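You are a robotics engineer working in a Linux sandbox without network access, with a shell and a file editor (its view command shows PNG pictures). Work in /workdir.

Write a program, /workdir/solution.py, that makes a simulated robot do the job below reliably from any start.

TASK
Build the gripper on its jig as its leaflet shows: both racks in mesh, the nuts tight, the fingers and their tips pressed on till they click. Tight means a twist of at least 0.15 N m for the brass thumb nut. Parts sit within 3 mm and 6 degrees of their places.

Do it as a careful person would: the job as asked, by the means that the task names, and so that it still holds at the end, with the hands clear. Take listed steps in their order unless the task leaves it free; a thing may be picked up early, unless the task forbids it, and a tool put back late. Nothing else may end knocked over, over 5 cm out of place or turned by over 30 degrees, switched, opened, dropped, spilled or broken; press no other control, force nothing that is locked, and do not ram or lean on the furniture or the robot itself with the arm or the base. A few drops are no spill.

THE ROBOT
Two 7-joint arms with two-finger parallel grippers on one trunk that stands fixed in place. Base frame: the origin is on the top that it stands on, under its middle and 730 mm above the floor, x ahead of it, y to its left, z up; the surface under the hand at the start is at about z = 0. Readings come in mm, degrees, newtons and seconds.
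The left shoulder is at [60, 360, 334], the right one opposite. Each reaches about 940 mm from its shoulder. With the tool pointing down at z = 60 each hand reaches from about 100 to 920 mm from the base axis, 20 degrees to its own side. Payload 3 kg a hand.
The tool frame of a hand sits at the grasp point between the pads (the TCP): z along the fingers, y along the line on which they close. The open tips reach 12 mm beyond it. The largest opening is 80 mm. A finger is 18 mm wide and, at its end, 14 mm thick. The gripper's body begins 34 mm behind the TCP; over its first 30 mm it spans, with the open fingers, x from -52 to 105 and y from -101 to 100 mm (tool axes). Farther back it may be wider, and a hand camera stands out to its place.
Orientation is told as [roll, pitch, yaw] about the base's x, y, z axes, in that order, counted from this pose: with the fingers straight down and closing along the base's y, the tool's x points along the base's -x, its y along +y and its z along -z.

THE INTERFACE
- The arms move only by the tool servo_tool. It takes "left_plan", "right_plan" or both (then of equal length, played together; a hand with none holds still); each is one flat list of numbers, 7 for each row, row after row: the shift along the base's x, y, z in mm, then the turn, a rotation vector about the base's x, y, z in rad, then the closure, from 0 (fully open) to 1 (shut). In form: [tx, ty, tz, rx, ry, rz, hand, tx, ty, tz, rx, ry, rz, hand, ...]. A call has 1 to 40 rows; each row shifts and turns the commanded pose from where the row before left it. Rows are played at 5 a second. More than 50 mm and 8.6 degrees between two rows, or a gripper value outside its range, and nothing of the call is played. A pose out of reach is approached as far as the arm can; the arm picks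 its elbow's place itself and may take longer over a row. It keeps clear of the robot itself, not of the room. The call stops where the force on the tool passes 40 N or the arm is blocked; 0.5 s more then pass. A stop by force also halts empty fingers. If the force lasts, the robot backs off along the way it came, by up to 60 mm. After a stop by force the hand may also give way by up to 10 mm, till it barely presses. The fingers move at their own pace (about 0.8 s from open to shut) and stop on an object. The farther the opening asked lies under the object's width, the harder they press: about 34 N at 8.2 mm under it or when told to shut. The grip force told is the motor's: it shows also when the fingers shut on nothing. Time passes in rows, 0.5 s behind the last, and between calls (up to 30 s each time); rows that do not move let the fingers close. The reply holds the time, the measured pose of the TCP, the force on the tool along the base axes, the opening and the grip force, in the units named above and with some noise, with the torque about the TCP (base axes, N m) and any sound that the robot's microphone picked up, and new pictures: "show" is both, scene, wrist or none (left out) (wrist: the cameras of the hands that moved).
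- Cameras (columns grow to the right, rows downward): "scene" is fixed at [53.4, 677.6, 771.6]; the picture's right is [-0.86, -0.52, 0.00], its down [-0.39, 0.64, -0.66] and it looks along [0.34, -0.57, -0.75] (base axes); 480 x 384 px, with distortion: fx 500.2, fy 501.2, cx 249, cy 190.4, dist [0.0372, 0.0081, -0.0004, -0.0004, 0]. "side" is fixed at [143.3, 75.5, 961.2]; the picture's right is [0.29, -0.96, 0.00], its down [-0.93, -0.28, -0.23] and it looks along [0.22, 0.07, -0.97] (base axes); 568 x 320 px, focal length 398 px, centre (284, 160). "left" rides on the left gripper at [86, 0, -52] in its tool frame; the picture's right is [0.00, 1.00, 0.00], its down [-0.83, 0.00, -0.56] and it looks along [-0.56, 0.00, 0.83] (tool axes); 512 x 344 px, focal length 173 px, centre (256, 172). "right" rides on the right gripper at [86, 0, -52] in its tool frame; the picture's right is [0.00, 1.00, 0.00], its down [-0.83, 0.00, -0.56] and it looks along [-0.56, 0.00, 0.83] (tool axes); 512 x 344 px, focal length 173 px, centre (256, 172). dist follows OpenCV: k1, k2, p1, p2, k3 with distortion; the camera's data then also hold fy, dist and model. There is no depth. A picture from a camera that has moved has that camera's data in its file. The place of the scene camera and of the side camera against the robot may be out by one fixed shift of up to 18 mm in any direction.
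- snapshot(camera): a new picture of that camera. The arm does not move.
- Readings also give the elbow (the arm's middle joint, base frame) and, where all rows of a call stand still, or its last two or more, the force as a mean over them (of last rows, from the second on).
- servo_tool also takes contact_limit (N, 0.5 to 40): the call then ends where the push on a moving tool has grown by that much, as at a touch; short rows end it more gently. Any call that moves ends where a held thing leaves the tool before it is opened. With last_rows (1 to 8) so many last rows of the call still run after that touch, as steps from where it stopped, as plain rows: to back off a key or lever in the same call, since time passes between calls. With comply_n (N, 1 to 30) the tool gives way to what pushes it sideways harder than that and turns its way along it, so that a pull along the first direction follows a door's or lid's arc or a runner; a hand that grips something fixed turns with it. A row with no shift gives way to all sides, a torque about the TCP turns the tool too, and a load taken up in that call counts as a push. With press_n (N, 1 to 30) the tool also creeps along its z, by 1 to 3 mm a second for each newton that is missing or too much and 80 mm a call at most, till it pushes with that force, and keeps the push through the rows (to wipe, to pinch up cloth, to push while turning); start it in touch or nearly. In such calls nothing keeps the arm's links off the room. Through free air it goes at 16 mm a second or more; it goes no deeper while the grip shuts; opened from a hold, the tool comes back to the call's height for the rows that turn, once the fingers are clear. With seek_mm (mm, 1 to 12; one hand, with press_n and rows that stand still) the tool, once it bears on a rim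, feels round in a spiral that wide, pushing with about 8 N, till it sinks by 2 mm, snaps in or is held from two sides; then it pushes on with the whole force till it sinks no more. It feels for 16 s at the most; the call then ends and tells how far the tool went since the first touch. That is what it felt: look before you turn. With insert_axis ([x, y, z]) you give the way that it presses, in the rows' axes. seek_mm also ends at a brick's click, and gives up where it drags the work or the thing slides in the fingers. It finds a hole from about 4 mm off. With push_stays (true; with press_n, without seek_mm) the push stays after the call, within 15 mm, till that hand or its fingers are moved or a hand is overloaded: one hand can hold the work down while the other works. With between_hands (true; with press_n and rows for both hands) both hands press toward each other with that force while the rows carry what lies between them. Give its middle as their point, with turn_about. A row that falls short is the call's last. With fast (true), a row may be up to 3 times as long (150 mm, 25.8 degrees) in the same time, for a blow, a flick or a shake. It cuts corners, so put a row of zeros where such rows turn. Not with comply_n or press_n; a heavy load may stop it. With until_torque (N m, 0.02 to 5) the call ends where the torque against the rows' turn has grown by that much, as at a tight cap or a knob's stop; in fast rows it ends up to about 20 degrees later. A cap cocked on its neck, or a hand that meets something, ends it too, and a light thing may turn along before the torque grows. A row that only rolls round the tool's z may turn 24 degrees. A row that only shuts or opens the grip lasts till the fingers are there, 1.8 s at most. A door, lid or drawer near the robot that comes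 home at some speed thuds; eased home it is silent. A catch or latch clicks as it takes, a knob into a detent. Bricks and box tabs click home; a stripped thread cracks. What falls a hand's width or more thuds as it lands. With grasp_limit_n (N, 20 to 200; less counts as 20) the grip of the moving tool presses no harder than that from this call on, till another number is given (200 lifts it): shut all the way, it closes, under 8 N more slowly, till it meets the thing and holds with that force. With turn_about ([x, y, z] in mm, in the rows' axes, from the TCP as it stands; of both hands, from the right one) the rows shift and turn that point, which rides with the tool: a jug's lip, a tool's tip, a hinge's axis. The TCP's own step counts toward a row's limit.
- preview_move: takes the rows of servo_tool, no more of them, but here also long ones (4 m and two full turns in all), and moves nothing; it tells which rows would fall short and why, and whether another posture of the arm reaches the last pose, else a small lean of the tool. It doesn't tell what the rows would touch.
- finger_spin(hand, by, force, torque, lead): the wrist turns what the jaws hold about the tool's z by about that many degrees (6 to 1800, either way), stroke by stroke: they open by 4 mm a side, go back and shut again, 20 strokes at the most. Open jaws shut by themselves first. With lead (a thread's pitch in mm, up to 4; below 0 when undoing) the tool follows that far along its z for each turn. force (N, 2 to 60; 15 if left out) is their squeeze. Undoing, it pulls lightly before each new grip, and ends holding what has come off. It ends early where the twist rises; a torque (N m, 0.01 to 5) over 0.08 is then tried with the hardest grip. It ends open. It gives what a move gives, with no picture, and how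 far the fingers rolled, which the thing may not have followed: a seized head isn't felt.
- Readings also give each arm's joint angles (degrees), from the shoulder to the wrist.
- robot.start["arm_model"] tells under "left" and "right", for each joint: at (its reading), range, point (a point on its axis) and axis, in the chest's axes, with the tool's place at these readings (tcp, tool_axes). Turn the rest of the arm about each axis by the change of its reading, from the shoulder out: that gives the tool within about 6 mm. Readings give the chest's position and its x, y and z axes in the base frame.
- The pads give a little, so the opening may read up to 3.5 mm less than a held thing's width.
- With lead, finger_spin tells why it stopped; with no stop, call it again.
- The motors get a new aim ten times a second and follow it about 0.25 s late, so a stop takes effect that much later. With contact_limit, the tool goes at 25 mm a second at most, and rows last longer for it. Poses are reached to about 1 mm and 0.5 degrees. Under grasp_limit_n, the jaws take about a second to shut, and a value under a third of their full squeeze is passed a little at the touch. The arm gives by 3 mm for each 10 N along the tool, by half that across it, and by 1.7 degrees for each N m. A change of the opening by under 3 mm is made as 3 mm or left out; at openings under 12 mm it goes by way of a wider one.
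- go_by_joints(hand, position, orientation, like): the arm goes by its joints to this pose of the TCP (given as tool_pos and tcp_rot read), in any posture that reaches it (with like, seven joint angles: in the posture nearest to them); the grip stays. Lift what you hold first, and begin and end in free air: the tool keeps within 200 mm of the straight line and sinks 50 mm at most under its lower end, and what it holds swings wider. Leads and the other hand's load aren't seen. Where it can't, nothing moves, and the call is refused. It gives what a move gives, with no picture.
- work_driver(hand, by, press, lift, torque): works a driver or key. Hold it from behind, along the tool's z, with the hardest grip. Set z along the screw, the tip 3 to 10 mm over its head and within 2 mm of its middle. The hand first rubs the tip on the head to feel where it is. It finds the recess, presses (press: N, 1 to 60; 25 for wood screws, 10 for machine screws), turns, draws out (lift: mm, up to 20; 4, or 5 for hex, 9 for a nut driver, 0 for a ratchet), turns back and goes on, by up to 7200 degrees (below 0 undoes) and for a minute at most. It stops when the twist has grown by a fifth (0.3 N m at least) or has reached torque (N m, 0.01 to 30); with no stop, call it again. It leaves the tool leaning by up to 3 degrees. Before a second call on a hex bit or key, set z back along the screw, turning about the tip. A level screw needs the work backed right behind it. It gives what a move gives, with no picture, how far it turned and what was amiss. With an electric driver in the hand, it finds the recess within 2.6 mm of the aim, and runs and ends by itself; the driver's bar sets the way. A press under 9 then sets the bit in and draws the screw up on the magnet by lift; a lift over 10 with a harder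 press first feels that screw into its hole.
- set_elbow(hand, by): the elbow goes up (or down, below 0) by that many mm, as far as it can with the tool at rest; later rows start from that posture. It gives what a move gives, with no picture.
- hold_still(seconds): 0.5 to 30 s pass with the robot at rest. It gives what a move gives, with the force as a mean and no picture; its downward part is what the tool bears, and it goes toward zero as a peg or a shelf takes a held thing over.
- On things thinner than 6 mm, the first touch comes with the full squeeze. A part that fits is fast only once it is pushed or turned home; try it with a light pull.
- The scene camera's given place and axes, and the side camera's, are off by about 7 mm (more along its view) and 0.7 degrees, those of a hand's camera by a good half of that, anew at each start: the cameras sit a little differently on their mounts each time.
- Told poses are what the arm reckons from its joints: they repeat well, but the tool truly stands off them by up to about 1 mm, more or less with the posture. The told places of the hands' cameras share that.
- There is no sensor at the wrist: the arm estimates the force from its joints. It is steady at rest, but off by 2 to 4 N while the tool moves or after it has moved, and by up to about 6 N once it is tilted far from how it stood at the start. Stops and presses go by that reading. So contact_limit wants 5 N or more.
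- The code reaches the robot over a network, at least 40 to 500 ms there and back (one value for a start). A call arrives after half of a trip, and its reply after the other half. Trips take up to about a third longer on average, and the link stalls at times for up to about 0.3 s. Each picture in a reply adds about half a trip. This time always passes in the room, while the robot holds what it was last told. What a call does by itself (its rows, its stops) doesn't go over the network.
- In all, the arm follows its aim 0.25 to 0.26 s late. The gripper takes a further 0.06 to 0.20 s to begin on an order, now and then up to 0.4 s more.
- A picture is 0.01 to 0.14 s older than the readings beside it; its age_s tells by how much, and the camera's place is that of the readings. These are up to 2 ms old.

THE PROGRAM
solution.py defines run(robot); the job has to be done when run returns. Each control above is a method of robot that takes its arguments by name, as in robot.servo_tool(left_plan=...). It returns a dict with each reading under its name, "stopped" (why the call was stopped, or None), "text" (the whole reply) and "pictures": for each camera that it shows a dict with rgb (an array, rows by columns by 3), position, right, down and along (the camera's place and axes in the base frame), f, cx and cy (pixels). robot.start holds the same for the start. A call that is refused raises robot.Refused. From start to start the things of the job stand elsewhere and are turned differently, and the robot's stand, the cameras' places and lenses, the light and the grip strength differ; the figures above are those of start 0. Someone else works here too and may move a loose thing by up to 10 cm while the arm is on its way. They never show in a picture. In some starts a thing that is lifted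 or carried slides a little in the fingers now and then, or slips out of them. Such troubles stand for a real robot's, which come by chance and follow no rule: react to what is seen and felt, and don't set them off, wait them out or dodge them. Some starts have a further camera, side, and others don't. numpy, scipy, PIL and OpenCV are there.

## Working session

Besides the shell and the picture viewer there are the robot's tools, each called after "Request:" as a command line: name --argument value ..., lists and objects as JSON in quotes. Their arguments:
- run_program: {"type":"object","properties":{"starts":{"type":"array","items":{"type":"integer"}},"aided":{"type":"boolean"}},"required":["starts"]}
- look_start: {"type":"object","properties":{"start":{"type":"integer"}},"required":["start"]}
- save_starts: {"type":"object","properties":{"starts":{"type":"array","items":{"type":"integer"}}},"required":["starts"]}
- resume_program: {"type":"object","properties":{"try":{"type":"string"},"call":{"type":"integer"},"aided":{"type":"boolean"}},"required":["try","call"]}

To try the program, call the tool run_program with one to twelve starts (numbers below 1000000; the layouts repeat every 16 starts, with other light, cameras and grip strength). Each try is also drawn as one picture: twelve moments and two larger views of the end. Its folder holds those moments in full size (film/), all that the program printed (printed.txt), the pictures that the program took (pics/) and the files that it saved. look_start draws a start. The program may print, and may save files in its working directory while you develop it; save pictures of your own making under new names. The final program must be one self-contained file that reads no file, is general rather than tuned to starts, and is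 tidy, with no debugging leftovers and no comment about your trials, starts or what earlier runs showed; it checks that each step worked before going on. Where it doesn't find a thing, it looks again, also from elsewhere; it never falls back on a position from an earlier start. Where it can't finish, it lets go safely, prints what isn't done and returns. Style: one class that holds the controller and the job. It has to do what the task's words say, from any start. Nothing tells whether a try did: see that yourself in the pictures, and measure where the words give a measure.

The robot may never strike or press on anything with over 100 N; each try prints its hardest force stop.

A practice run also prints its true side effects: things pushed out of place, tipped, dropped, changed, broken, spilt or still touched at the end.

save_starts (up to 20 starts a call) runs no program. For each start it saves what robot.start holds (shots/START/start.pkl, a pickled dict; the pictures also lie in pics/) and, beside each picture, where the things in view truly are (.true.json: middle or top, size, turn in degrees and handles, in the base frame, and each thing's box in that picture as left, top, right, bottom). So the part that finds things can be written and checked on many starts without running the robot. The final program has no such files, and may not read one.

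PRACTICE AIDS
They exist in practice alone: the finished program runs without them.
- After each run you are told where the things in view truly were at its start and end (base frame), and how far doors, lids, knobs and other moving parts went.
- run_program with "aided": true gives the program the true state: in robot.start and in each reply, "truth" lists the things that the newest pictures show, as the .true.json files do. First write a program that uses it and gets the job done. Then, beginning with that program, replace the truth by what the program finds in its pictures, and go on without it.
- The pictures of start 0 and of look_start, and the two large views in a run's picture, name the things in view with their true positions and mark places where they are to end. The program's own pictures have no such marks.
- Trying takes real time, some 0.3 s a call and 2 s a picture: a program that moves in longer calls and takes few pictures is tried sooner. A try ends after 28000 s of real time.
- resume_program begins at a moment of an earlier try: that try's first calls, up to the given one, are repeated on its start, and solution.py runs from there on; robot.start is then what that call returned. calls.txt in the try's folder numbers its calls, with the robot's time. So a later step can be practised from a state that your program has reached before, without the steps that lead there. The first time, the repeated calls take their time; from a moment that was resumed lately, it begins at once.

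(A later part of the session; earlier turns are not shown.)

Request:
run_program --starts '[107,108,109,110,111,112,113,114,115,116,117,118]' --aided false

```text
start 107: the program ran to its end; ended at 1929 s after 1158 calls; force stops 1, the hardest at 40 N; side effects: none; picture: runs/046_start107/film.png
truly, at the start (base frame, mm): gear motor middle [240.0, 85.0, 32.0], turned -13.0 degrees; motor housing middle [445.0, 362.0, 18.0], turned 97.0 degrees; rack guide middle [333.0, 239.0, 7.0], turned -113.0 degrees; brass pinion middle [441.0, 87.0, 12.0], turned -172.0 degrees; slotted cover middle [432.0, -95.0, 15.0], turned -90.0 degrees; toothed rack middle [167.0, 226.0, 16.0], turned 165.0 degrees; toothed rack middle [148.0, -119.0, 16.0], turned 114.0 degrees; brass thumb nut middle [192.0, 59.0, 8.0], turned 123.0 degrees; gripper finger middle [63.0, -97.0, 6.0], turned -121.0 degrees; rubber fingertip middle [310.0, -36.0, 8.0], turned -38.0 degrees; brass thumb nut middle [231.0, 148.0, 8.0], turned 39.0 degrees; gripper finger middle [89.0, 132.0, 6.0], turned -56.0 degrees; rubber fingertip middle [361.0, -123.0, 8.0], turned -108.0 degrees; gripper leaflet middle [589.0, 85.0, 133.0], turned -89.0 degrees; idler wheel middle [437.0, -330.0, 6.0], turned -90.0 degrees; can motor middle [457.0, -410.0, 20.0], turned -90.0 degrees
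truly, at the end (base frame, mm): gear motor middle [347.0, 74.0, 52.0], turned -30.0 degrees; motor housing middle [346.0, 75.0, 44.0], turned 90.0 degrees; rack guide middle [348.0, 75.0, 68.0], turned -90.0 degrees; brass pinion middle [347.0, 74.0, 77.0], turned -13.0 degrees; slotted cover middle [346.0, 75.0, 78.0], turned 91.0 degrees; toothed rack middle [333.0, 89.0, 81.0], turned -89.0 degrees; toothed rack middle [361.0, 60.0, 81.0], turned 90.0 degrees; brass thumb nut middle [380.0, 75.0, 89.0], turned -86.0 degrees; gripper finger middle [340.0, 110.0, 116.0], turned -89.0 degrees; rubber fingertip middle [343.0, 44.0, 141.0], turned -91.0 degrees; brass thumb nut middle [314.0, 75.0, 89.0], turned -146.0 degrees; gripper finger middle [351.0, 39.0, 115.0], turned 90.0 degrees; rubber fingertip middle [346.0, 106.0, 142.0], turned 90.0 degrees; turntable base middle [357.0, -595.0, 48.0], turned -90.0 degrees; turntable leaflet middle [596.0, -595.0, 133.0], turned -90.0 degrees; drum wheel middle [372.0, -400.0, 11.0], turned -90.0 degrees
Trying again: the finger slipped out of the fingers.
Trying again: the tip has slid in the fingers.
Trying again: the arm was stopped on its way.
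The gripper is built.

start 108: the program ran to its end; ended at 2021 s after 1347 calls; force stops 0; side effects: none; picture: runs/046_start108/film.png
truly, at the start (base frame, mm): gear motor middle [285.0, 163.0, 32.0], turned 157.0 degrees; motor housing middle [419.0, 350.0, 18.0], turned -52.0 degrees; rack guide middle [252.0, 268.0, 7.0], turned 163.0 degrees; brass pinion middle [197.0, 18.0, 12.0], turned -159.0 degrees; slotted cover middle [433.0, -132.0, 15.0], turned -90.0 degrees; toothed rack middle [288.0, -9.0, 16.0], turned -163.0 degrees; toothed rack middle [439.0, 84.0, 16.0], turned 108.0 degrees; brass thumb nut middle [195.0, -94.0, 8.0], turned 1.0 degrees; gripper finger middle [103.0, -90.0, 6.0], turned -172.0 degrees; rubber fingertip middle [134.0, 170.0, 8.0], turned -72.0 degrees; brass thumb nut middle [447.0, 154.0, 8.0], turned -29.0 degrees; gripper finger middle [155.0, 90.0, 6.0], turned -112.0 degrees; rubber fingertip middle [250.0, 40.0, 8.0], turned -174.0 degrees; gripper leaflet middle [590.0, 62.0, 133.0], turned -90.0 degrees
truly, at the end (base frame, mm): gear motor middle [346.0, 75.0, 52.0], turned -107.0 degrees; motor housing middle [346.0, 75.0, 44.0], turned -90.0 degrees; rack guide middle [346.0, 75.0, 68.0], turned 90.0 degrees; brass pinion middle [346.0, 74.0, 77.0], turned -8.0 degrees; slotted cover middle [346.0, 74.0, 78.0], turned 90.0 degrees; toothed rack middle [333.0, 88.0, 81.0], turned -89.0 degrees; toothed rack middle [359.0, 59.0, 81.0], turned 90.0 degrees; brass thumb nut middle [314.0, 75.0, 89.0], turned 150.0 degrees; gripper finger middle [343.0, 109.0, 115.0], turned -89.0 degrees; rubber fingertip middle [350.0, 105.0, 142.0], turned 90.0 degrees; brass thumb nut middle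 [380.0, 75.0, 89.0], turned 71.0 degrees; gripper finger middle [350.0, 39.0, 115.0], turned 90.0 degrees; rubber fingertip middle [342.0, 44.0, 141.0], turned -90.0 degrees; turntable base middle [357.0, -595.0, 48.0], turned -90.0 degrees; turntable leaflet middle [596.0, -595.0, 133.0], turned -90.0 degrees; drum wheel middle [372.0, -400.0, 11.0], turned -90.0 degrees
truly, parts that move: top grey drawer unit drawer slides from 0 (shut) to 455 (open) mm: 0 at the start, 0 to 0 on the way, 0 at the end
Trying again: the nut wasn't gripped well.
Trying again: a nut is not where it was.
Trying again: the nut can't be taken as it seems to lie.
Trying again: the tip has slid in the fingers.
The gripper is built.

start 109: the program ran to its end; ended at 1906 s after 1212 calls; force stops 1, the hardest at 40 N; side effects: none; picture: runs/046_start109/film.png
truly, at the start (base frame, mm): gear motor middle [568.0, 496.0, 32.0], turned -167.0 degrees; motor housing middle [486.0, 458.0, 18.0], turned 73.0 degrees; rack guide middle [287.0, 336.0, 7.0], turned 31.0 degrees; brass pinion middle [194.0, 234.0, 12.0], turned 133.0 degrees; slotted cover middle [402.0, 33.0, 3.0], turned -72.0 degrees; toothed rack middle [452.0, 354.0, 16.0], turned 95.0 degrees; toothed rack middle [210.0, 113.0, 16.0], turned 68.0 degrees; brass thumb nut middle [490.0, 185.0, 8.0], turned 95.0 degrees; gripper finger middle [306.0, -35.0, 6.0], turned -101.0 degrees; rubber fingertip middle [288.0, 240.0, 8.0], turned 14.0 degrees; brass thumb nut middle [216.0, 47.0, 8.0], turned -12.0 degrees; gripper finger middle [293.0, 161.0, 6.0], turned -28.0 degrees; rubber fingertip middle [136.0, 65.0, 8.0], turned 58.0 degrees; gripper leaflet middle [646.0, 225.0, 133.0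], turned -90.0 degrees; idler wheel middle [487.0, -180.0, 6.0], turned -90.0 degrees
truly, at the end (base frame, mm): gear motor middle [397.0, 226.0, 52.0], turned -66.0 degrees; motor housing middle [396.0, 225.0, 43.0], turned 90.0 degrees; rack guide middle [398.0, 225.0, 68.0], turned 90.0 degrees; brass pinion middle [397.0, 225.0, 77.0], turned 164.0 degrees; slotted cover middle [396.0, 226.0, 78.0], turned -90.0 degrees; toothed rack middle [383.0, 240.0, 81.0], turned -90.0 degrees; toothed rack middle [410.0, 210.0, 81.0], turned 90.0 degrees; brass thumb nut middle [430.0, 225.0, 89.0], turned 59.0 degrees; gripper finger middle [391.0, 260.0, 116.0], turned -90.0 degrees; rubber fingertip middle [397.0, 256.0, 142.0], turned 90.0 degrees; brass thumb nut middle [364.0, 225.0, 89.0], turned -159.0 degrees; gripper finger middle [401.0, 190.0, 115.0], turned 90.0 degrees; rubber fingertip middle [393.0, 195.0, 142.0], turned -89.0 degrees; ball post middle [343.0, -630.0, 30.0], turned -90.0 degrees; marker peg middle [291.0, -630.0, 28.0], turned -90.0 degrees; turntable base middle [407.0, -445.0, 48.0], turned -90.0 degrees
Trying again: the fingers met something over the finger.
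Trying again: the fingers met something over the finger.
Trying again: the finger can't be taken as it seems to lie.
Trying again: the fingers met something over the finger.
Trying again: a finger is not where it was.
The gripper is built.

start 110: the program ran to its end; ended at 1722 s after 973 calls; force stops 0; side effects: none; picture: runs/046_start110/film.png
truly, at the start (base frame, mm): gear motor middle [489.0, 117.0, 32.0], turned 174.0 degrees; motor housing middle [467.0, 249.0, 18.0], turned -113.0 degrees; rack guide middle [202.0, 278.0, 7.0], turned -152.0 degrees; brass pinion middle [341.0, 261.0, 12.0], turned -5.0 degrees; slotted cover middle [482.0, -45.0, 15.0], turned -90.0 degrees; toothed rack middle [309.0, 420.0, 16.0], turned 93.0 degrees; toothed rack middle [375.0, -3.0, 16.0], turned 13.0 degrees; brass thumb nut middle [365.0, 347.0, 8.0], turned 53.0 degrees; gripper finger middle [124.0, 59.0, 6.0], turned -104.0 degrees; rubber fingertip middle [187.0, 114.0, 8.0], turned 138.0 degrees; brass thumb nut middle [315.0, 116.0, 8.0], turned 5.0 degrees; gripper finger middle [286.0, -17.0, 6.0], turned -57.0 degrees; rubber fingertip middle [293.0, 59.0, 8.0], turned -18.0 degrees; gripper leaflet middle [646.0, 125.0, 133.0], turned -90.0 degrees; idler wheel middle [487.0, -280.0, 6.0], turned -90.0 degrees; motor bridge middle [367.0, -265.0, 5.0], turned -90.0 degrees
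truly, at the end (base frame, mm): gear motor middle [398.0, 125.0, 52.0], turned 24.0 degrees; motor housing middle [398.0, 125.0, 44.0], turned -90.0 degrees; rack guide middle [398.0, 125.0, 68.0], turned -90.0 degrees; brass pinion middle [398.0, 125.0, 77.0], turned 56.0 degrees; slotted cover middle [397.0, 126.0, 78.0], turned 90.0 degrees; toothed rack middle [411.0, 111.0, 81.0], turned 89.0 degrees; toothed rack middle [384.0, 141.0, 81.0], turned -90.0 degrees; brass thumb nut middle [430.0, 125.0, 89.0], turned 42.0 degrees; gripper finger middle [401.0, 91.0, 115.0], turned 90.0 degrees; rubber fingertip middle [401.0, 156.0, 141.0], turned 90.0 degrees; brass thumb nut middle [364.0, 125.0, 89.0], turned -78.0 degrees; gripper finger middle [393.0, 161.0, 116.0], turned -90.0 degrees; rubber fingertip middle [393.0, 95.0, 141.0], turned -90.0 degrees; turntable base middle [407.0, -545.0, 48.0], turned -90.0 degrees; black knurled nut middle [257.0, -540.0, 8.0], turned -90.0 degrees; drive roller middle [257.0, -485.0, 7.0], turned -90.0 degrees
truly, parts that move: top grey drawer unit drawer slides from 0 (shut) to 455 (open) mm: 0 at the start, 0 to 0 on the way, 0 at the end
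Trying again: a housing is not where it was.
Trying again: the tip has slid in the fingers.
The gripper is built.

start 111: the program ran to its end; ended at 1858 s after 1036 calls; force stops 1, the hardest at 57 N; side effects: none; picture: runs/046_start111/film.png
truly, at the start (base frame, mm): gear motor middle [257.0, 70.0, 32.0], turned -174.0 degrees; motor housing middle [475.0, 407.0, 18.0], turned 135.0 degrees; rack guide middle [310.0, 421.0, 7.0], turned 64.0 degrees; brass pinion middle [268.0, 243.0, 12.0], turned -4.0 degrees; slotted cover middle [482.0, 5.0, 15.0], turned -90.0 degrees; toothed rack middle [347.0, 315.0, 16.0], turned -8.0 degrees; toothed rack middle [271.0, 194.0, 16.0], turned 152.0 degrees; brass thumb nut middle [427.0, 280.0, 8.0], turned 136.0 degrees; gripper finger middle [242.0, 127.0, 6.0], turned 161.0 degrees; rubber fingertip middle [147.0, 0.0, 8.0], turned 103.0 degrees; brass thumb nut middle [512.0, 141.0, 8.0], turned 163.0 degrees; gripper finger middle [361.0, 21.0, 6.0], turned 107.0 degrees; rubber fingertip middle [241.0, -16.0, 8.0], turned -19.0 degrees; gripper leaflet middle [646.0, 175.0, 133.0], turned -90.0 degrees; idler wheel middle [487.0, -230.0, 6.0], turned -90.0 degrees
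truly, at the end (base frame, mm): gear motor middle [397.0, 175.0, 52.0], turned -144.0 degrees; motor housing middle [396.0, 175.0, 44.0], turned -90.0 degrees; rack guide middle [396.0, 175.0, 68.0], turned -90.0 degrees; brass pinion middle [397.0, 174.0, 77.0], turned -7.0 degrees; slotted cover middle [396.0, 174.0, 78.0], turned 90.0 degrees; toothed rack middle [410.0, 160.0, 81.0], turned 90.0 degrees; toothed rack middle [383.0, 189.0, 81.0], turned -90.0 degrees; brass thumb nut middle [430.0, 175.0, 89.0], turned -88.0 degrees; gripper finger middle [393.0, 209.0, 115.0], turned -90.0 degrees; rubber fingertip middle [401.0, 204.0, 141.0], turned 90.0 degrees; brass thumb nut middle [364.0, 175.0, 89.0], turned 69.0 degrees; gripper finger middle [400.0, 139.0, 115.0], turned 90.0 degrees; rubber fingertip middle [392.0, 144.0, 141.0], turned -90.0 degrees; turntable base middle [407.0, -495.0, 48.0], turned -90.0 degrees; black knurled nut middle [257.0, -545.0, 8.0], turned -90.0 degrees; black knurled nut middle [257.0, -490.0, 8.0], turned -90.0 degrees
truly, parts that move: top grey drawer unit drawer slides from 0 (shut) to 455 (open) mm: 0 at the start, 0 to 0 on the way, 0 at the end
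Trying again: the pinion has slid in the fingers.
Trying again: the cover has slid in the fingers.
The gripper is built.

start 112: the program ran to its end; ended at 1970 s after 1072 calls; force stops 0; side effects: none; picture: runs/046_start112/film.png
truly, at the start (base frame, mm): gear motor middle [509.0, 129.0, 32.0], turned 24.0 degrees; motor housing middle [273.0, 350.0, 18.0], turned -82.0 degrees; rack guide middle [162.0, 117.0, 7.0], turned -133.0 degrees; brass pinion middle [270.0, 248.0, 12.0], turned -47.0 degrees; slotted cover middle [482.0, 5.0, 15.0], turned -90.0 degrees; toothed rack middle [516.0, 220.0, 16.0], turned -78.0 degrees; toothed rack middle [373.0, 314.0, 16.0], turned -1.0 degrees; brass thumb nut middle [362.0, -5.0, 8.0], turned 179.0 degrees; gripper finger middle [297.0, 68.0, 6.0], turned 14.0 degrees; rubber fingertip middle [370.0, -58.0, 8.0], turned -63.0 degrees; brass thumb nut middle [314.0, -14.0, 8.0], turned 165.0 degrees; gripper finger middle [399.0, 55.0, 6.0], turned -86.0 degrees; rubber fingertip middle [300.0, 161.0, 8.0], turned -19.0 degrees; gripper leaflet middle [646.0, 175.0, 133.0], turned -90.0 degrees; idler wheel middle [487.0, -230.0, 6.0], turned -90.0 degrees; motor bridge middle [367.0, -215.0, 5.0], turned -90.0 degrees
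truly, at the end (base frame, mm): gear motor middle [396.0, 175.0, 52.0], turned -166.0 degrees; motor housing middle [396.0, 175.0, 44.0], turned 90.0 degrees; rack guide middle [396.0, 175.0, 68.0], turned 90.0 degrees; brass pinion middle [397.0, 175.0, 77.0], turned 126.0 degrees; slotted cover middle [396.0, 175.0, 78.0], turned 91.0 degrees; toothed rack middle [410.0, 159.0, 81.0], turned 90.0 degrees; toothed rack middle [383.0, 190.0, 81.0], turned -90.0 degrees; brass thumb nut middle [430.0, 175.0, 89.0], turned -70.0 degrees; gripper finger middle [392.0, 211.0, 116.0], turned -90.0 degrees; rubber fingertip middle [394.0, 143.0, 141.0], turned -89.0 degrees; brass thumb nut middle [364.0, 175.0, 89.0], turned 13.0 degrees; gripper finger middle [401.0, 139.0, 116.0], turned 90.0 degrees; rubber fingertip middle [399.0, 206.0, 141.0], turned 90.0 degrees; turntable base middle [407.0, -495.0, 48.0], turned -90.0 degrees; black knurled nut middle [257.0, -545.0, 8.0], turned -90.0 degrees; black knurled nut middle [257.0, -490.0, 8.0], turned -90.0 degrees
Trying again: a finger is not where it was.
Trying again: the tip has slid in the fingers.
Trying again: the tip has slid in the fingers.
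The gripper is built.

start 113: the program ran to its end; ended at 2089 s after 1234 calls; force stops 0; side effects: none; picture: runs/046_start113/film.png
truly, at the start (base frame, mm): gear motor middle [503.0, 241.0, 32.0], turned 110.0 degrees; motor housing middle [275.0, 130.0, 18.0], turned -159.0 degrees; rack guide middle [301.0, 281.0, 7.0], turned -103.0 degrees; brass pinion middle [503.0, 58.0, 12.0], turned -168.0 degrees; slotted cover middle [482.0, -45.0, 15.0], turned -90.0 degrees; toothed rack middle [133.0, 195.0, 16.0], turned -145.0 degrees; toothed rack middle [226.0, -133.0, 16.0], turned -17.0 degrees; brass thumb nut middle [222.0, 389.0, 8.0], turned 88.0 degrees; gripper finger middle [171.0, -56.0, 6.0], turned 1.0 degrees; rubber fingertip middle [180.0, 134.0, 8.0], turned -145.0 degrees; brass thumb nut middle [171.0, 14.0, 8.0], turned 180.0 degrees; gripper finger middle [264.0, 3.0, 6.0], turned 31.0 degrees; rubber fingertip middle [114.0, 88.0, 8.0], turned 132.0 degrees; gripper leaflet middle [642.0, 118.0, 133.0], turned -92.0 degrees; idler wheel middle [487.0, -280.0, 6.0], turned -90.0 degrees; can motor middle [507.0, -360.0, 20.0], turned -90.0 degrees
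truly, at the end (base frame, mm): gear motor middle [397.0, 125.0, 52.0], turned -112.0 degrees; motor housing middle [396.0, 125.0, 44.0], turned -90.0 degrees; rack guide middle [396.0, 125.0, 68.0], turned -90.0 degrees; brass pinion middle [397.0, 124.0, 77.0], turned -163.0 degrees; slotted cover middle [396.0, 124.0, 78.0], turned -90.0 degrees; toothed rack middle [383.0, 139.0, 81.0], turned -90.0 degrees; toothed rack middle [409.0, 108.0, 81.0], turned 90.0 degrees; brass thumb nut middle [430.0, 125.0, 89.0], turned -124.0 degrees; gripper finger middle [400.0, 88.0, 115.0], turned 90.0 degrees; rubber fingertip middle [392.0, 92.0, 141.0], turned -90.0 degrees; brass thumb nut middle [364.0, 125.0, 89.0], turned -44.0 degrees; gripper finger middle [393.0, 160.0, 115.0], turned -90.0 degrees; rubber fingertip middle [401.0, 155.0, 141.0], turned 90.0 degrees; turntable base middle [407.0, -545.0, 48.0], turned -90.0 degrees; black knurled nut middle [257.0, -540.0, 8.0], turned -90.0 degrees; drive roller middle [257.0, -485.0, 7.0], turned -90.0 degrees
truly, parts that move: top grey drawer unit drawer slides from 0 (shut) to 455 (open) mm: 0 at the start, 0 to 0 on the way, 0 at the end
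Trying again: a housing is not where it was.
Trying again: the tip has slid in the fingers.
Trying again: a tip is not where it was.
The gripper is built.

start 114: the program ran to its end; ended at 1795 s after 1265 calls; force stops 0; side effects: none; picture: runs/046_start114/film.png
truly, at the start (base frame, mm): gear motor middle [258.0, 208.0, 32.0], turned 55.0 degrees; motor housing middle [499.0, 365.0, 18.0], turned -75.0 degrees; rack guide middle [369.0, 242.0, 7.0], turned 59.0 degrees; brass pinion middle [505.0, 211.0, 12.0], turned -128.0 degrees; slotted cover middle [482.0, -95.0, 15.0], turned -90.0 degrees; toothed rack middle [230.0, 28.0, 16.0], turned 166.0 degrees; toothed rack middle [380.0, -231.0, 16.0], turned -114.0 degrees; brass thumb nut middle [503.0, 90.0, 8.0], turned -33.0 degrees; gripper finger middle [165.0, -53.0, 6.0], turned -96.0 degrees; rubber fingertip middle [291.0, 69.0, 8.0], turned -120.0 degrees; brass thumb nut middle [213.0, 183.0, 8.0], turned -170.0 degrees; gripper finger middle [313.0, -109.0, 6.0], turned 163.0 degrees; rubber fingertip middle [158.0, 20.0, 8.0], turned 129.0 degrees; gripper leaflet middle [644.0, 87.0, 133.0], turned -91.0 degrees; idler wheel middle [487.0, -330.0, 6.0], turned -90.0 degrees
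truly, at the end (base frame, mm): gear motor middle [397.0, 75.0, 52.0], turned 145.0 degrees; motor housing middle [397.0, 75.0, 44.0], turned -89.0 degrees; rack guide middle [396.0, 75.0, 68.0], turned -90.0 degrees; brass pinion middle [397.0, 76.0, 77.0], turned 56.0 degrees; slotted cover middle [396.0, 75.0, 78.0], turned 90.0 degrees; toothed rack middle [409.0, 61.0, 81.0], turned 90.0 degrees; toothed rack middle [383.0, 90.0, 81.0], turned -90.0 degrees; brass thumb nut middle [430.0, 75.0, 89.0], turned -74.0 degrees; gripper finger middle [393.0, 111.0, 115.0], turned -90.0 degrees; rubber fingertip middle [400.0, 106.0, 142.0], turned 90.0 degrees; brass thumb nut middle [364.0, 75.0, 89.0], turned -118.0 degrees; gripper finger middle [400.0, 40.0, 115.0], turned 90.0 degrees; rubber fingertip middle [392.0, 45.0, 141.0], turned -90.0 degrees; turntable base middle [407.0, -595.0, 48.0], turned -90.0 degrees; drive roller middle [257.0, -535.0, 7.0], turned -90.0 degrees; speed knob middle [252.0, -480.0, 8.0], turned -90.0 degrees
Trying again: the tip has slid in the fingers.
The gripper is built.

start 115: the program ran to its end; ended at 1670 s after 1014 calls; force stops 0; side effects: none; picture: runs/046_start115/film.png
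truly, at the start (base frame, mm): gear motor middle [441.0, 263.0, 32.0], turned 42.0 degrees; motor housing middle [464.0, 335.0, 18.0], turned 68.0 degrees; rack guide middle [224.0, 318.0, 7.0], turned -157.0 degrees; brass pinion middle [474.0, 188.0, 12.0], turned -123.0 degrees; slotted cover middle [482.0, -45.0, 15.0], turned -90.0 degrees; toothed rack middle [209.0, 50.0, 16.0], turned -41.0 degrees; toothed rack middle [241.0, -143.0, 16.0], turned 152.0 degrees; brass thumb nut middle [376.0, 308.0, 8.0], turned -80.0 degrees; gripper finger middle [323.0, -96.0, 6.0], turned 53.0 degrees; rubber fingertip middle [235.0, 118.0, 8.0], turned 90.0 degrees; brass thumb nut middle [433.0, -182.0, 8.0], turned 68.0 degrees; gripper finger middle [328.0, 60.0, 6.0], turned -67.0 degrees; rubber fingertip middle [232.0, -37.0, 8.0], turned -83.0 degrees; gripper leaflet middle [646.0, 125.0, 133.0], turned -90.0 degrees; idler wheel middle [487.0, -280.0, 6.0], turned -90.0 degrees; motor bridge middle [367.0, -265.0, 5.0], turned -90.0 degrees
truly, at the end (base frame, mm): gear motor middle [396.0, 125.0, 52.0], turned 12.0 degrees; motor housing middle [396.0, 125.0, 44.0], turned -90.0 degrees; rack guide middle [397.0, 125.0, 68.0], turned -90.0 degrees; brass pinion middle [396.0, 125.0, 77.0], turned -83.0 degrees; slotted cover middle [396.0, 124.0, 78.0], turned 90.0 degrees; toothed rack middle [383.0, 140.0, 81.0], turned -90.0 degrees; toothed rack middle [409.0, 109.0, 81.0], turned 90.0 degrees; brass thumb nut middle [364.0, 125.0, 89.0], turned -122.0 degrees; gripper finger middle [400.0, 89.0, 115.0], turned 91.0 degrees; rubber fingertip middle [392.0, 94.0, 141.0], turned -89.0 degrees; brass thumb nut middle [430.0, 125.0, 89.0], turned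 35.0 degrees; gripper finger middle [392.0, 160.0, 116.0], turned -90.0 degrees; rubber fingertip middle [399.0, 156.0, 142.0], turned 90.0 degrees; turntable base middle [407.0, -545.0, 48.0], turned -90.0 degrees; black knurled nut middle [257.0, -540.0, 8.0], turned -90.0 degrees; drive roller middle [257.0, -485.0, 7.0], turned -90.0 degrees
Trying again: a pinion is not where it was.
Trying again: the tip has slid in the fingers.
The gripper is built.

start 116: the program ran to its end; ended at 5987 s after 3247 calls; force stops 0; side effects: none; picture: runs/046_start116/film.png
truly, at the start (base frame, mm): gear motor middle [385.0, 220.0, 32.0], turned 108.0 degrees; motor housing middle [236.0, 236.0, 18.0], turned -170.0 degrees; rack guide middle [109.0, 181.0, 7.0], turned -76.0 degrees; brass pinion middle [309.0, 244.0, 12.0], turned 149.0 degrees; slotted cover middle [432.0, -95.0, 15.0], turned -90.0 degrees; toothed rack middle [331.0, 337.0, 16.0], turned 176.0 degrees; toothed rack middle [442.0, 178.0, 16.0], turned 70.0 degrees; brass thumb nut middle [206.0, -162.0, 8.0], turned 157.0 degrees; gripper finger middle [226.0, 133.0, 6.0], turned -145.0 degrees; rubber fingertip middle [352.0, -182.0, 8.0], turned -32.0 degrees; brass thumb nut middle [434.0, -182.0, 8.0], turned 24.0 degrees; gripper finger middle [181.0, 11.0, 6.0], turned -139.0 degrees; rubber fingertip middle [217.0, -53.0, 8.0], turned 142.0 degrees; gripper leaflet middle [596.0, 75.0, 133.0], turned -90.0 degrees
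truly, at the end (base frame, mm): gear motor middle [347.0, 75.0, 52.0], turned 104.0 degrees; motor housing middle [347.0, 75.0, 44.0], turned -90.0 degrees; rack guide middle [347.0, 74.0, 68.0], turned -90.0 degrees; brass pinion middle [348.0, 74.0, 77.0], turned 161.0 degrees; slotted cover middle [432.0, -95.0, 15.0], turned -90.0 degrees; toothed rack middle [334.0, 91.0, 81.0], turned -91.0 degrees; toothed rack middle [488.0, 117.0, 15.0], turned 112.0 degrees; brass thumb nut middle [206.0, -162.0, 8.0], turned 157.0 degrees; gripper finger middle [226.0, 133.0, 6.0], turned -145.0 degrees; rubber fingertip middle [352.0, -182.0, 8.0], turned -32.0 degrees; brass thumb nut middle [434.0, -182.0, 8.0], turned 24.0 degrees; gripper finger middle [290.0, 238.0, 6.0], turned -90.0 degrees; rubber fingertip middle [217.0, -53.0, 8.0], turned 142.0 degrees; turntable base middle [357.0, -595.0, 48.0], turned -90.0 degrees; turntable leaflet middle [596.0, -595.0, 133.0], turned -90.0 degrees; drum wheel middle [372.0, -400.0, 11.0], turned -90.0 degrees
truly, parts that move: top grey drawer unit drawer slides from 0 (shut) to 455 (open) mm: 0 at the start, 0 to 0 on the way, 0 at the end
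Trying again: the guide slipped out of the fingers.
Trying again: the pinion doesn't sit in its place.
Trying again: the pinion slipped out of the fingers.
Trying again: the pinion slipped out of the fingers.
Trying again: the first rack doesn't sit in its place.
Trying again: no rack was found.
Trying again: no way to take a rack.
Trying again: no way to take a rack.
Trying again: no rack was found.
Trying again: the rack can't be taken as it seems to lie.
Trying again: no way to take a rack.
Trying again: no way to take a rack.
Trying again: the rack can't be taken as it seems to lie.
Trying again: no rack was found.
Trying again: no way to take a rack.
Trying again: no way to take a rack.
Trying again: the rack can't be taken as it seems to lie.
Trying again: no way to take a rack.
Trying again: no rack was found.
Trying again: no way to take a rack.
Trying again: the rack can't be taken as it seems to lie.
Trying again: no rack was found.
Trying again: no rack was found.
Trying again: no way to take a rack.
Trying again: no way to take a rack.
Trying again: the rack can't be taken as it seems to lie.
Trying again: no way to take a rack.
Trying again: no way to take a rack.
Not done: the first rack isn't fitted; the cover isn't fitted; the first nut isn't fitted; the second nut isn't fitted; the first finger isn't fitted; the second finger isn't fitted; the first tip isn't fitted; the second tip isn't fitted.

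start 117: the program ran to its end; ended at 1910 s after 1003 calls; force stops 0; side effects: none; picture: runs/046_start117/film.png
truly, at the start (base frame, mm): gear motor middle [361.0, 255.0, 32.0], turned 136.0 degrees; motor housing middle [502.0, 408.0, 18.0], turned 63.0 degrees; rack guide middle [221.0, 247.0, 7.0], turned 162.0 degrees; brass pinion middle [95.0, 48.0, 12.0], turned -18.0 degrees; slotted cover middle [482.0, -45.0, 15.0], turned -90.0 degrees; toothed rack middle [484.0, 164.0, 16.0], turned 33.0 degrees; toothed rack middle [90.0, -22.0, 16.0], turned -174.0 degrees; brass thumb nut middle [225.0, -8.0, 8.0], turned 53.0 degrees; gripper finger middle [309.0, -189.0, 6.0], turned -15.0 degrees; rubber fingertip middle [205.0, 49.0, 8.0], turned -129.0 degrees; brass thumb nut middle [397.0, 358.0, 8.0], turned -144.0 degrees; gripper finger middle [394.0, -119.0, 6.0], turned -91.0 degrees; rubber fingertip middle [301.0, 86.0, 8.0], turned 153.0 degrees; gripper leaflet middle [646.0, 125.0, 133.0], turned -90.0 degrees; idler wheel middle [487.0, -280.0, 6.0], turned -90.0 degrees; motor bridge middle [367.0, -265.0, 5.0], turned -90.0 degrees
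truly, at the end (base frame, mm): gear motor middle [397.0, 125.0, 52.0], turned -128.0 degrees; motor housing middle [397.0, 125.0, 44.0], turned 90.0 degrees; rack guide middle [396.0, 125.0, 68.0], turned 89.0 degrees; brass pinion middle [397.0, 125.0, 77.0], turned 92.0 degrees; slotted cover middle [396.0, 125.0, 78.0], turned 90.0 degrees; toothed rack middle [410.0, 110.0, 81.0], turned 89.0 degrees; toothed rack middle [383.0, 139.0, 81.0], turned -91.0 degrees; brass thumb nut middle [430.0, 125.0, 89.0], turned -57.0 degrees; gripper finger middle [391.0, 159.0, 116.0], turned -91.0 degrees; rubber fingertip middle [393.0, 94.0, 141.0], turned -90.0 degrees; brass thumb nut middle [364.0, 125.0, 89.0], turned -74.0 degrees; gripper finger middle [400.0, 90.0, 116.0], turned 90.0 degrees; rubber fingertip middle [398.0, 155.0, 142.0], turned 89.0 degrees; turntable base middle [407.0, -545.0, 48.0], turned -90.0 degrees; black knurled nut middle [257.0, -540.0, 8.0], turned -90.0 degrees; drive roller middle [257.0, -485.0, 7.0], turned -90.0 degrees
truly, parts that move: top grey drawer unit drawer slides from 0 (shut) to 455 (open) mm: 0 at the start, 0 to 0 on the way, 0 at the end
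The gripper is built.

start 118: the program ran to its end; ended at 2085 s after 1598 calls; force stops 0; side effects: none; picture: runs/046_start118/film.png
truly, at the start (base frame, mm): gear motor middle [141.0, 240.0, 32.0], turned 67.0 degrees; motor housing middle [378.0, 382.0, 18.0], turned -101.0 degrees; rack guide middle [365.0, 265.0, 7.0], turned 37.0 degrees; brass pinion middle [284.0, 160.0, 12.0], turned 88.0 degrees; slotted cover middle [388.0, -80.0, 3.0], turned -76.0 degrees; toothed rack middle [210.0, 313.0, 16.0], turned -169.0 degrees; toothed rack middle [393.0, 32.0, 16.0], turned 138.0 degrees; brass thumb nut middle [290.0, 42.0, 8.0], turned -117.0 degrees; gripper finger middle [467.0, 168.0, 9.0], turned 133.0 degrees; rubber fingertip middle [246.0, -67.0, 8.0], turned 121.0 degrees; brass thumb nut middle [230.0, -113.0, 8.0], turned 32.0 degrees; gripper finger middle [141.0, 93.0, 6.0], turned 47.0 degrees; rubber fingertip middle [493.0, -181.0, 8.0], turned -124.0 degrees; gripper leaflet middle [643.0, 144.0, 133.0], turned -90.0 degrees; idler wheel middle [487.0, -280.0, 6.0], turned -90.0 degrees; can motor middle [507.0, -360.0, 20.0], turned -90.0 degrees
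truly, at the end (base frame, mm): gear motor middle [396.0, 125.0, 52.0], turned 71.0 degrees; motor housing middle [396.0, 124.0, 44.0], turned -90.0 degrees; rack guide middle [396.0, 125.0, 68.0], turned -90.0 degrees; brass pinion middle [396.0, 124.0, 77.0], turned 90.0 degrees; slotted cover middle [396.0, 125.0, 78.0], turned -90.0 degrees; toothed rack middle [383.0, 139.0, 81.0], turned -90.0 degrees; toothed rack middle [410.0, 109.0, 81.0], turned 90.0 degrees; brass thumb nut middle [430.0, 125.0, 89.0], turned -12.0 degrees; gripper finger middle [393.0, 160.0, 115.0], turned -90.0 degrees; rubber fingertip middle [392.0, 94.0, 141.0], turned -90.0 degrees; brass thumb nut middle [364.0, 125.0, 89.0], turned -11.0 degrees; gripper finger middle [400.0, 89.0, 115.0], turned 89.0 degrees; rubber fingertip middle [401.0, 155.0, 141.0], turned 89.0 degrees; turntable base middle [407.0, -545.0, 48.0], turned -90.0 degrees; black knurled nut middle [257.0, -540.0, 8.0], turned -90.0 degrees; drive roller middle [257.0, -485.0, 7.0], turned -90.0 degrees
Trying again: a finger is not where it was.
Trying again: the tip slipped out of the fingers.
The gripper is built.
```

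```bash
cd /workdir; md5sum solution.py; ls runs/046_start116 | head; ls runs/046_start116/pics | wc -l; ls runs/046_start116/pics | head -8; ls runs/046_start116/film; cat dev/mkres.py; cat dev/sv2.py
```

```text
eaeb8f5b2982fb5ce62c48def75d771a  solution.py
calls.txt
film
film.png
pics
printed.txt
solution.py
1934
000_left.json
000_left.png
000_right.json
000_right.png
000_scene.json
000_scene.png
000_side.json
000_side.png
00_0s.png
01_119s.png
02_241s.png
03_612s.png
04_1061s.png
05_1470s.png
06_2013s.png
07_2752s.png
08_3571s.png
09_4393s.png
10_5133s.png
11_5987s.png
# mkres.py RUN VIEW experiment.py : solution.py that restores the builder as it was at that view (its next step done if +) and runs experiment(B)
import subprocess,zlib,base64
from t6 import *
from sv2 import load
run,n,exp=sys.argv[1],int(sys.argv[2].rstrip('+')),sys.argv[3]
d=glob.glob(f'/workdir/runs/{run}*')[0]; cache=d+'/ground2.pkl'
P=[pickle.load(open(f'{d}/view_{i:03d}.pkl','rb')) for i in range(n+1)]
mounts={p['hand']:inverse(p['told'])@p['camera'] for p in P}
st=pickle.load(open(f"/workdir/shots/{int(d.split('start')[1])%16}/start.pkl",'rb'))
if not os.path.exists(cache):
    B=GripperBuilder(SimpleNamespace(start=st,Refused=Trouble)); vs=[load(run,i) for i in range(8)]
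    for v in vs: v.camera=v.told@mounts['left']
    B.find_jig(vs); V=B.bench_volume(vs); B.find_parts(V,vs); B.map_bench(V,vs); pickle.dump((B.ground,B.mat,[(b is LEAFLET,p) for b,p in B.fixtures]),open(cache,'wb'))
ground,mat,fixtures=pickle.load(open(cache,'rb'))
mounts={h:m for h,m in mounts.items() if not np.allclose(m,np.eye(4))}
start={k:st[k] for k in st if k not in('pictures','truth')}; start['pictures']={'left':{k:v for k,v in st['pictures']['left'].items() if k!='rgb'}}
state=dict(start=start,ground=ground,mat=mat,fixtures=fixtures,mounts=mounts,things=P[n]['things'],held=P[n]['held'],hand=P[n]['hand'],opening=P[n]['opening'],done=sys.argv[2].endswith('+'))
blob=base64.b64encode(zlib.compress(pickle.dumps(state))).decode()
subprocess.run(['./build.sh','e_motion.py','f_job.py','x_debug.py'])
open('../solution.py','a').write(f"\nBLOB='{blob}'\n"+open('x_resume.py').read()+open(exp).read())
# sv2.py RUN n[:half] ...   crops of dumped views round the TCP with the program's overlay
from lab import *
KB={'jig':JIG,'motor':MOTOR,'housing':HOUSING,'guide':GUIDE,'pinion':PINION,'rack':RACK,'cover':COVER,'nut':NUT,'finger':FINGER,'tip':TIP}
def load(run,n):
    p=pickle.load(open(glob.glob(f'/workdir/runs/{run}*/view_{n:03d}.pkl')[0],'rb'))
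    v=SimpleNamespace(told=p['told'],camera=p['camera'],tool=p['tool'],f=p['f'],rgb=p['rgb'],centre=p['centre'],image=cv2.GaussianBlur(np.sqrt(p['rgb'].astype(np.float32)+4),(0,0),.5),
      hiders=[(JAW,p['tool']@turn(EZ,a)@shift(0,p['opening']/2,0)) for a in (0,180)]+[(PALM,p['tool'])],truth=p['truth'],n=n,held=p['held'],things=p['things'],opening=p['opening'])
    return v
if __name__=='__main__':
  ims=[]; plain=os.environ.get('PLAIN')
  for a in sys.argv[2:]:
    n,*h=a.split(':'); v=load(sys.argv[1],int(n)); half=float(h[0]) if h else 60; dz=float(h[1]) if len(h)>1 else 25
    items=[] if plain else ([(KB[v.held[0]],v.tool@v.held[1])] if v.held else [])+[(KB[k],p) for k,p,b in v.things if k in os.environ.get("K","").split(",")]
    if half==0: im=cv2.resize(np.ascontiguousarray(v.rgb[...,::-1]),(500,336)); im=cv2.copyMakeBorder(im,82,82,0,0,0)
    else: im=overlay(v,items,apply(v.tool,(0,0,dz)),half,500)
    cv2.putText(im,str(n),(5,20),0,.7,(255,255,255),2); ims.append(im)
  cv2.imwrite('../v/a.png',grid(ims,3))
```

View /workdir/runs/046_start116/film.png

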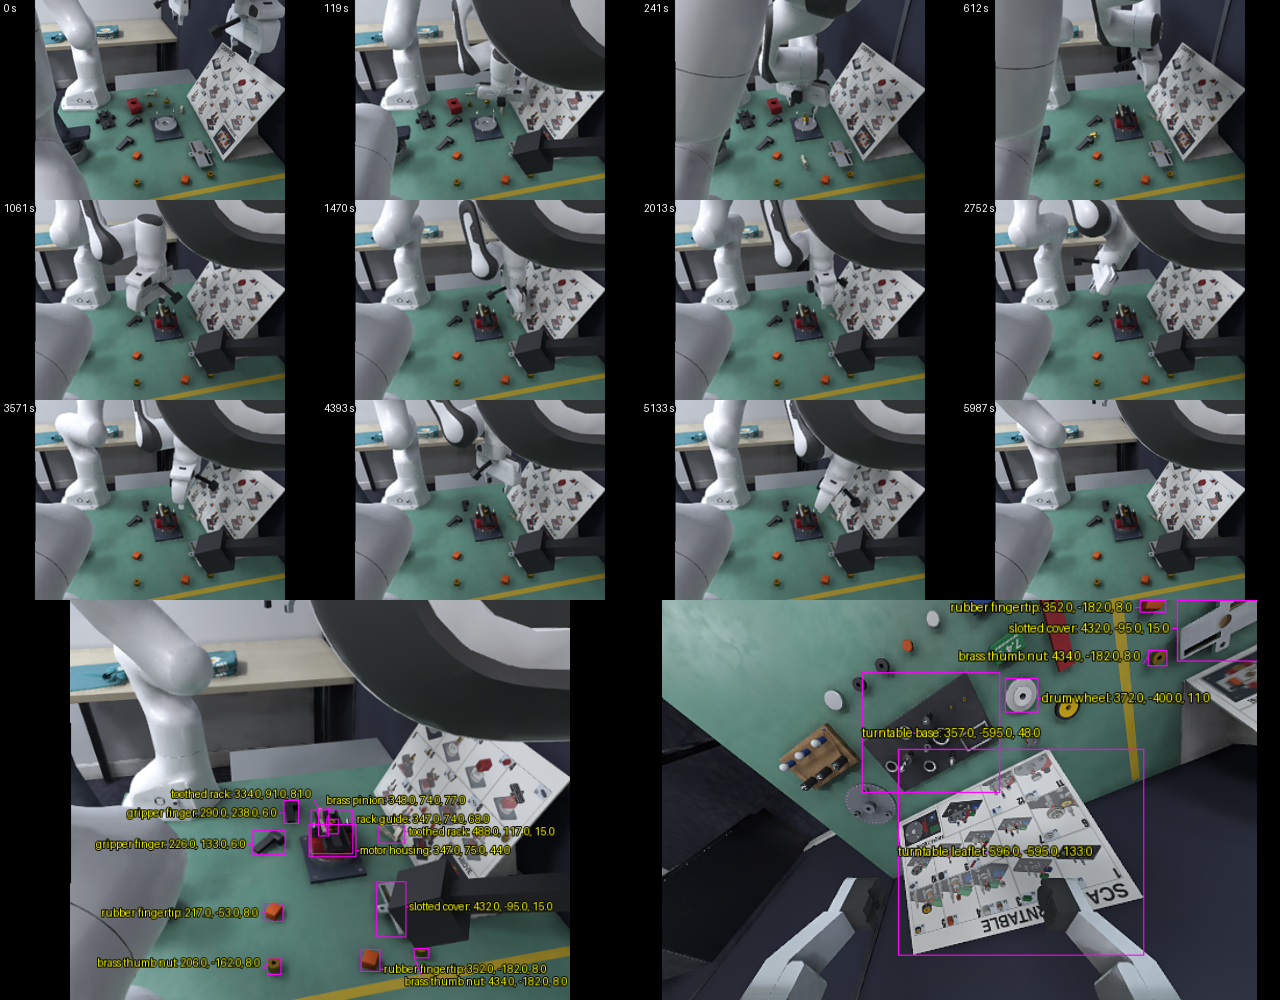

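View /workdir/runs/046_start118/film.png

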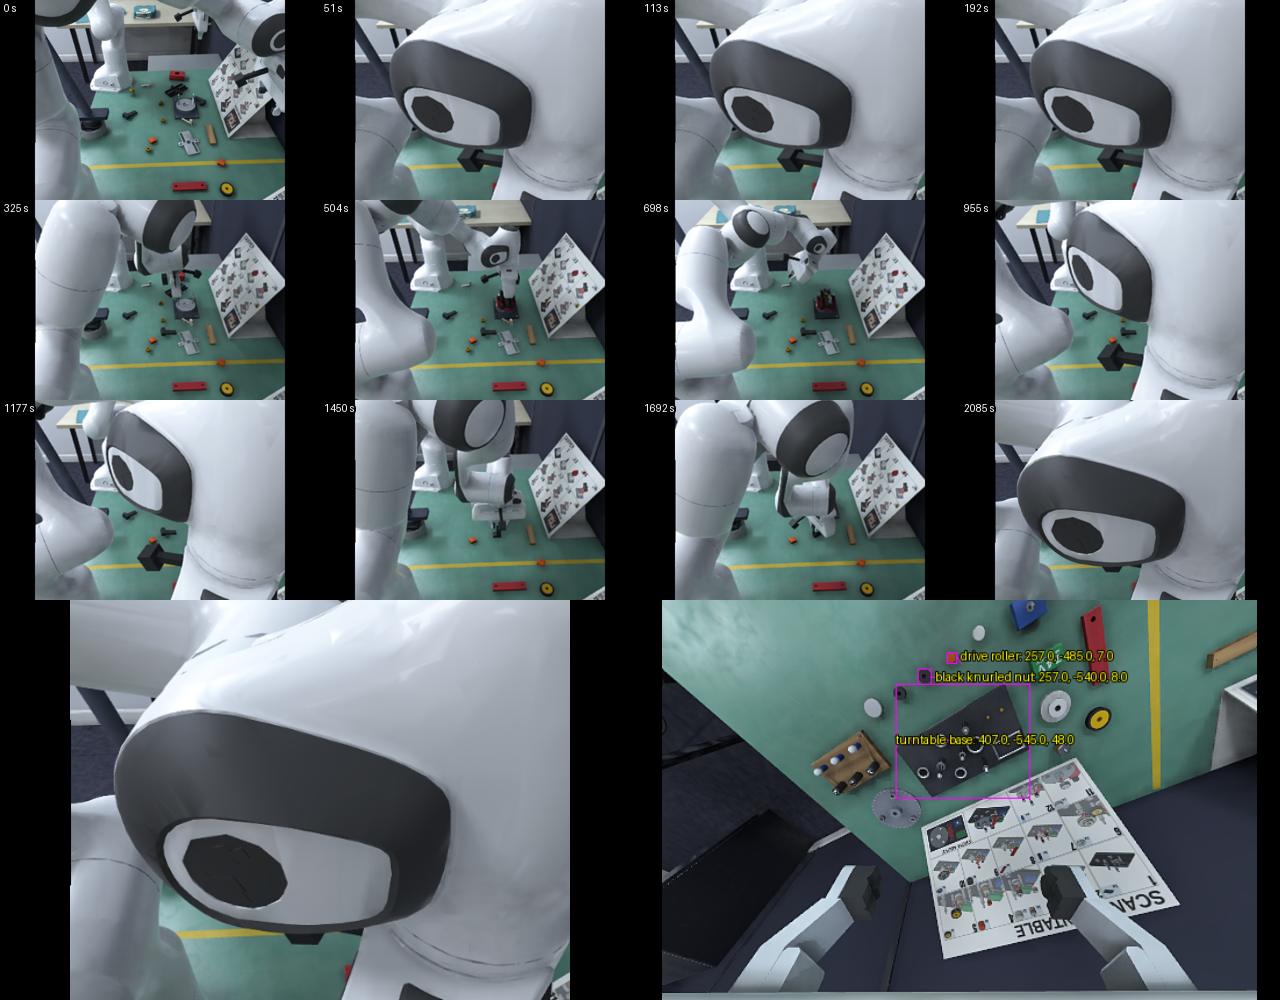

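```bash
cd /workdir/runs/046_start116; ls pics | sed -n 9,16p; cat pics/$(ls pics | sed -n 9p) | head -c 700; echo; grep -n snapshot calls.txt | awk '{print NR, $0}' | awk '$3>850 && $3<1500' | tr '\n' ';'; ls pics/*.png | wc -l; grep -c snapshot calls.txt
```

```text
006_left.json
006_left.png
010_left.json
010_left.png
013_left.json
013_left.png
017_left.json
017_left.png
{"position": [430.3, 520.1, 280.4], "right": [-0.0006, 1.0, -0.001], "down": [0.987, 0.0008, 0.1602], "along": [0.1602, -0.0008, -0.9871], "f": 172.7, "cx": 256.0, "cy": 172.0, "age_s": 0.102}
93 521:521 851.0 s snapshot;94 524:524 857.4 s snapshot;95 527:527 861.7 s snapshot;96 530:530 866.1 s snapshot;97 533:533 871.8 s snapshot;98 536:536 874.3 s snapshot;99 552:552 894.0 s snapshot;100 555:555 896.9 s snapshot;101 558:558 901.8 s snapshot;102 561:561 905.8 s snapshot;103 564:564 911.1 s snapshot;104 568:568 923.1 s snapshot;105 571:571 930.6 s snapshot;106 574:574 934.9 s snapshot;107 577:577 939.3 s snapshot;108 580:580 947.5 s snapshot;109 583:583 950.1 s snapshot;110 595:595 966.4 s snapshot;111 598:598 968.7 s snapshot;112 602:602 973.2 s snapshot;113 612:612 987.3 s snapshot;114 614:614 987.8 s snapshot;115 615:615 988.2 s snapshot;116 618:618 998.4 s snapshot;117 621:621 1003.6 s snapshot;118 624:624 1012.9 s snapshot;119 629:629 1024.1 s snapshot;120 633:633 1034.5 s snapshot;121 636:636 1041.8 s snapshot;122 639:639 1046.3 s snapshot;123 642:642 1052.5 s snapshot;124 645:645 1061.2 s snapshot;125 648:648 1068.9 s snapshot;126 651:651 1074.2 s snapshot;127 654:654 1082.8 s snapshot;128 657:657 1092.2 s snapshot;129 660:660 1095.3 s snapshot;130 663:663 1098.3 s snapshot;131 666:666 1101.4 s snapshot;132 669:669 1104.7 s snapshot;133 672:672 1107.8 s snapshot;134 675:675 1110.9 s snapshot;135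 678:678 1114.2 s snapshot;136 681:681 1121.8 s snapshot;137 685:685 1132.7 s snapshot;138 688:688 1137.7 s snapshot;139 691:691 1141.3 s snapshot;140 694:694 1153.0 s snapshot;141 697:697 1162.1 s snapshot;142 700:700 1167.5 s snapshot;143 703:703 1172.0 s snapshot;144 706:706 1177.8 s snapshot;145 709:709 1186.3 s snapshot;146 712:712 1193.9 s snapshot;147 715:715 1199.2 s snapshot;148 718:718 1207.8 s snapshot;149 721:721 1216.7 s snapshot;150 724:724 1219.8 s snapshot;151 727:727 1222.8 s snapshot;152 730:730 1225.9 s snapshot;153 733:733 1229.2 s snapshot;154 736:736 1232.3 s snapshot;155 739:739 1235.3 s snapshot;156 742:742 1238.6 s snapshot;157 745:745 1246.2 s snapshot;158 749:749 1257.2 s snapshot;159 752:752 1262.4 s snapshot;160 755:755 1266.2 s snapshot;161 758:758 1278.3 s snapshot;162 761:761 1281.9 s snapshot;163 764:764 1290.8 s snapshot;164 769:769 1302.0 s snapshot;165 772:772 1308.5 s snapshot;166 775:775 1312.9 s snapshot;167 778:778 1319.0 s snapshot;168 781:781 1325.2 s snapshot;169 784:784 1333.9 s snapshot;170 787:787 1341.5 s snapshot;171 790:790 1347.1 s snapshot;172 793:793 1355.4 s snapshot;173 796:796 1364.7 s snapshot;174 799:799 1367.7 s snapshot;175 802:802 1370.8 s snapshot;176 805:805 1373.8 s snapshot;177 808:808 1377.1 s snapshot;178 811:811 1380.2 s snapshot;179 814:814 1383.3 s snapshot;180 817:817 1386.4 s snapshot;181 820:820 1394.3 s snapshot;182 824:824 1404.7 s snapshot;183 827:827 1409.5 s snapshot;184 830:830 1413.1 s snapshot;185 833:833 1424.2 s snapshot;186 836:836 1427.5 s snapshot;187 839:839 1434.0 s snapshot;188 842:842 1438.1 s snapshot;189 845:845 1446.6 s snapshot;190 848:848 1453.2 s snapshot;191 851:851 1457.3 s snapshot;192 854:854 1463.7 s snapshot;193 857:857 1470.0 s snapshot;194 860:860 1472.7 s snapshot;195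 863:863 1479.7 s snapshot;196 866:866 1483.3 s snapshot;197 869:869 1492.7 s snapshot;967
963
```

```bash
cd /workdir; cat > dev/mont.py <<'EOF'
import sys,glob,cv2,numpy as np
run=glob.glob(f'/workdir/runs/{sys.argv[1]}*')[0]; ims=[]
for a in sys.argv[2:]:
    f=glob.glob(f'{run}/pics/{int(a):03d}_*.png')[0]; im=cv2.imread(f); cv2.putText(im,f.split('/')[-1],(5,20),0,.7,(255,255,255),2); ims.append(im)
while len(ims)%3: ims.append(0*ims[0])
cv2.imwrite('/workdir/v/a.png',np.vstack([np.hstack(ims[i:i+3]) for i in range(0,len(ims),3)]))
EOF
python dev/mont.py 046_start116 533 552 555 568 577 583 595 602 612 614 615 618; sed -n 595,618p runs/046_start116/calls.txt | tr '\n' ';'
```

```text
595 966.4 s snapshot;596 966.6 s preview_move;597 968.5 s servo_tool;598 968.7 s snapshot;599 970.2 s servo_tool;600 971.9 s servo_tool;601 973.0 s servo_tool;602 973.2 s snapshot;603 974.8 s servo_tool;604 976.0 s servo_tool;605 977.3 s servo_tool;606 978.6 s servo_tool;607 980.8 s servo_tool;608 982.5 s servo_tool;609 984.0 s servo_tool;610 985.4 s servo_tool;611 987.1 s servo_tool;612 987.3 s snapshot;613 987.7 s preview_move;614 987.8 s snapshot;615 988.2 s snapshot;616 988.9 s preview_move;617 998.1 s servo_tool;618 998.4 s snapshot;Traceback (most recent call last):
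  File "/workdir/dev/mont.py", line 4, in <module>
    f=glob.glob(f'{run}/pics/{int(a):03d}_*.png')[0]; im=cv2.imread(f); cv2.putText(im,f.split('/')[-1],(5,20),0,.7,(255,255,255),2); ims.append(im)
      ~~~~~~~~~~~~~~~~~~~~~~~~~~~~~~~~~~~~~~~~~~~^^^
IndexError: list index out of range
```

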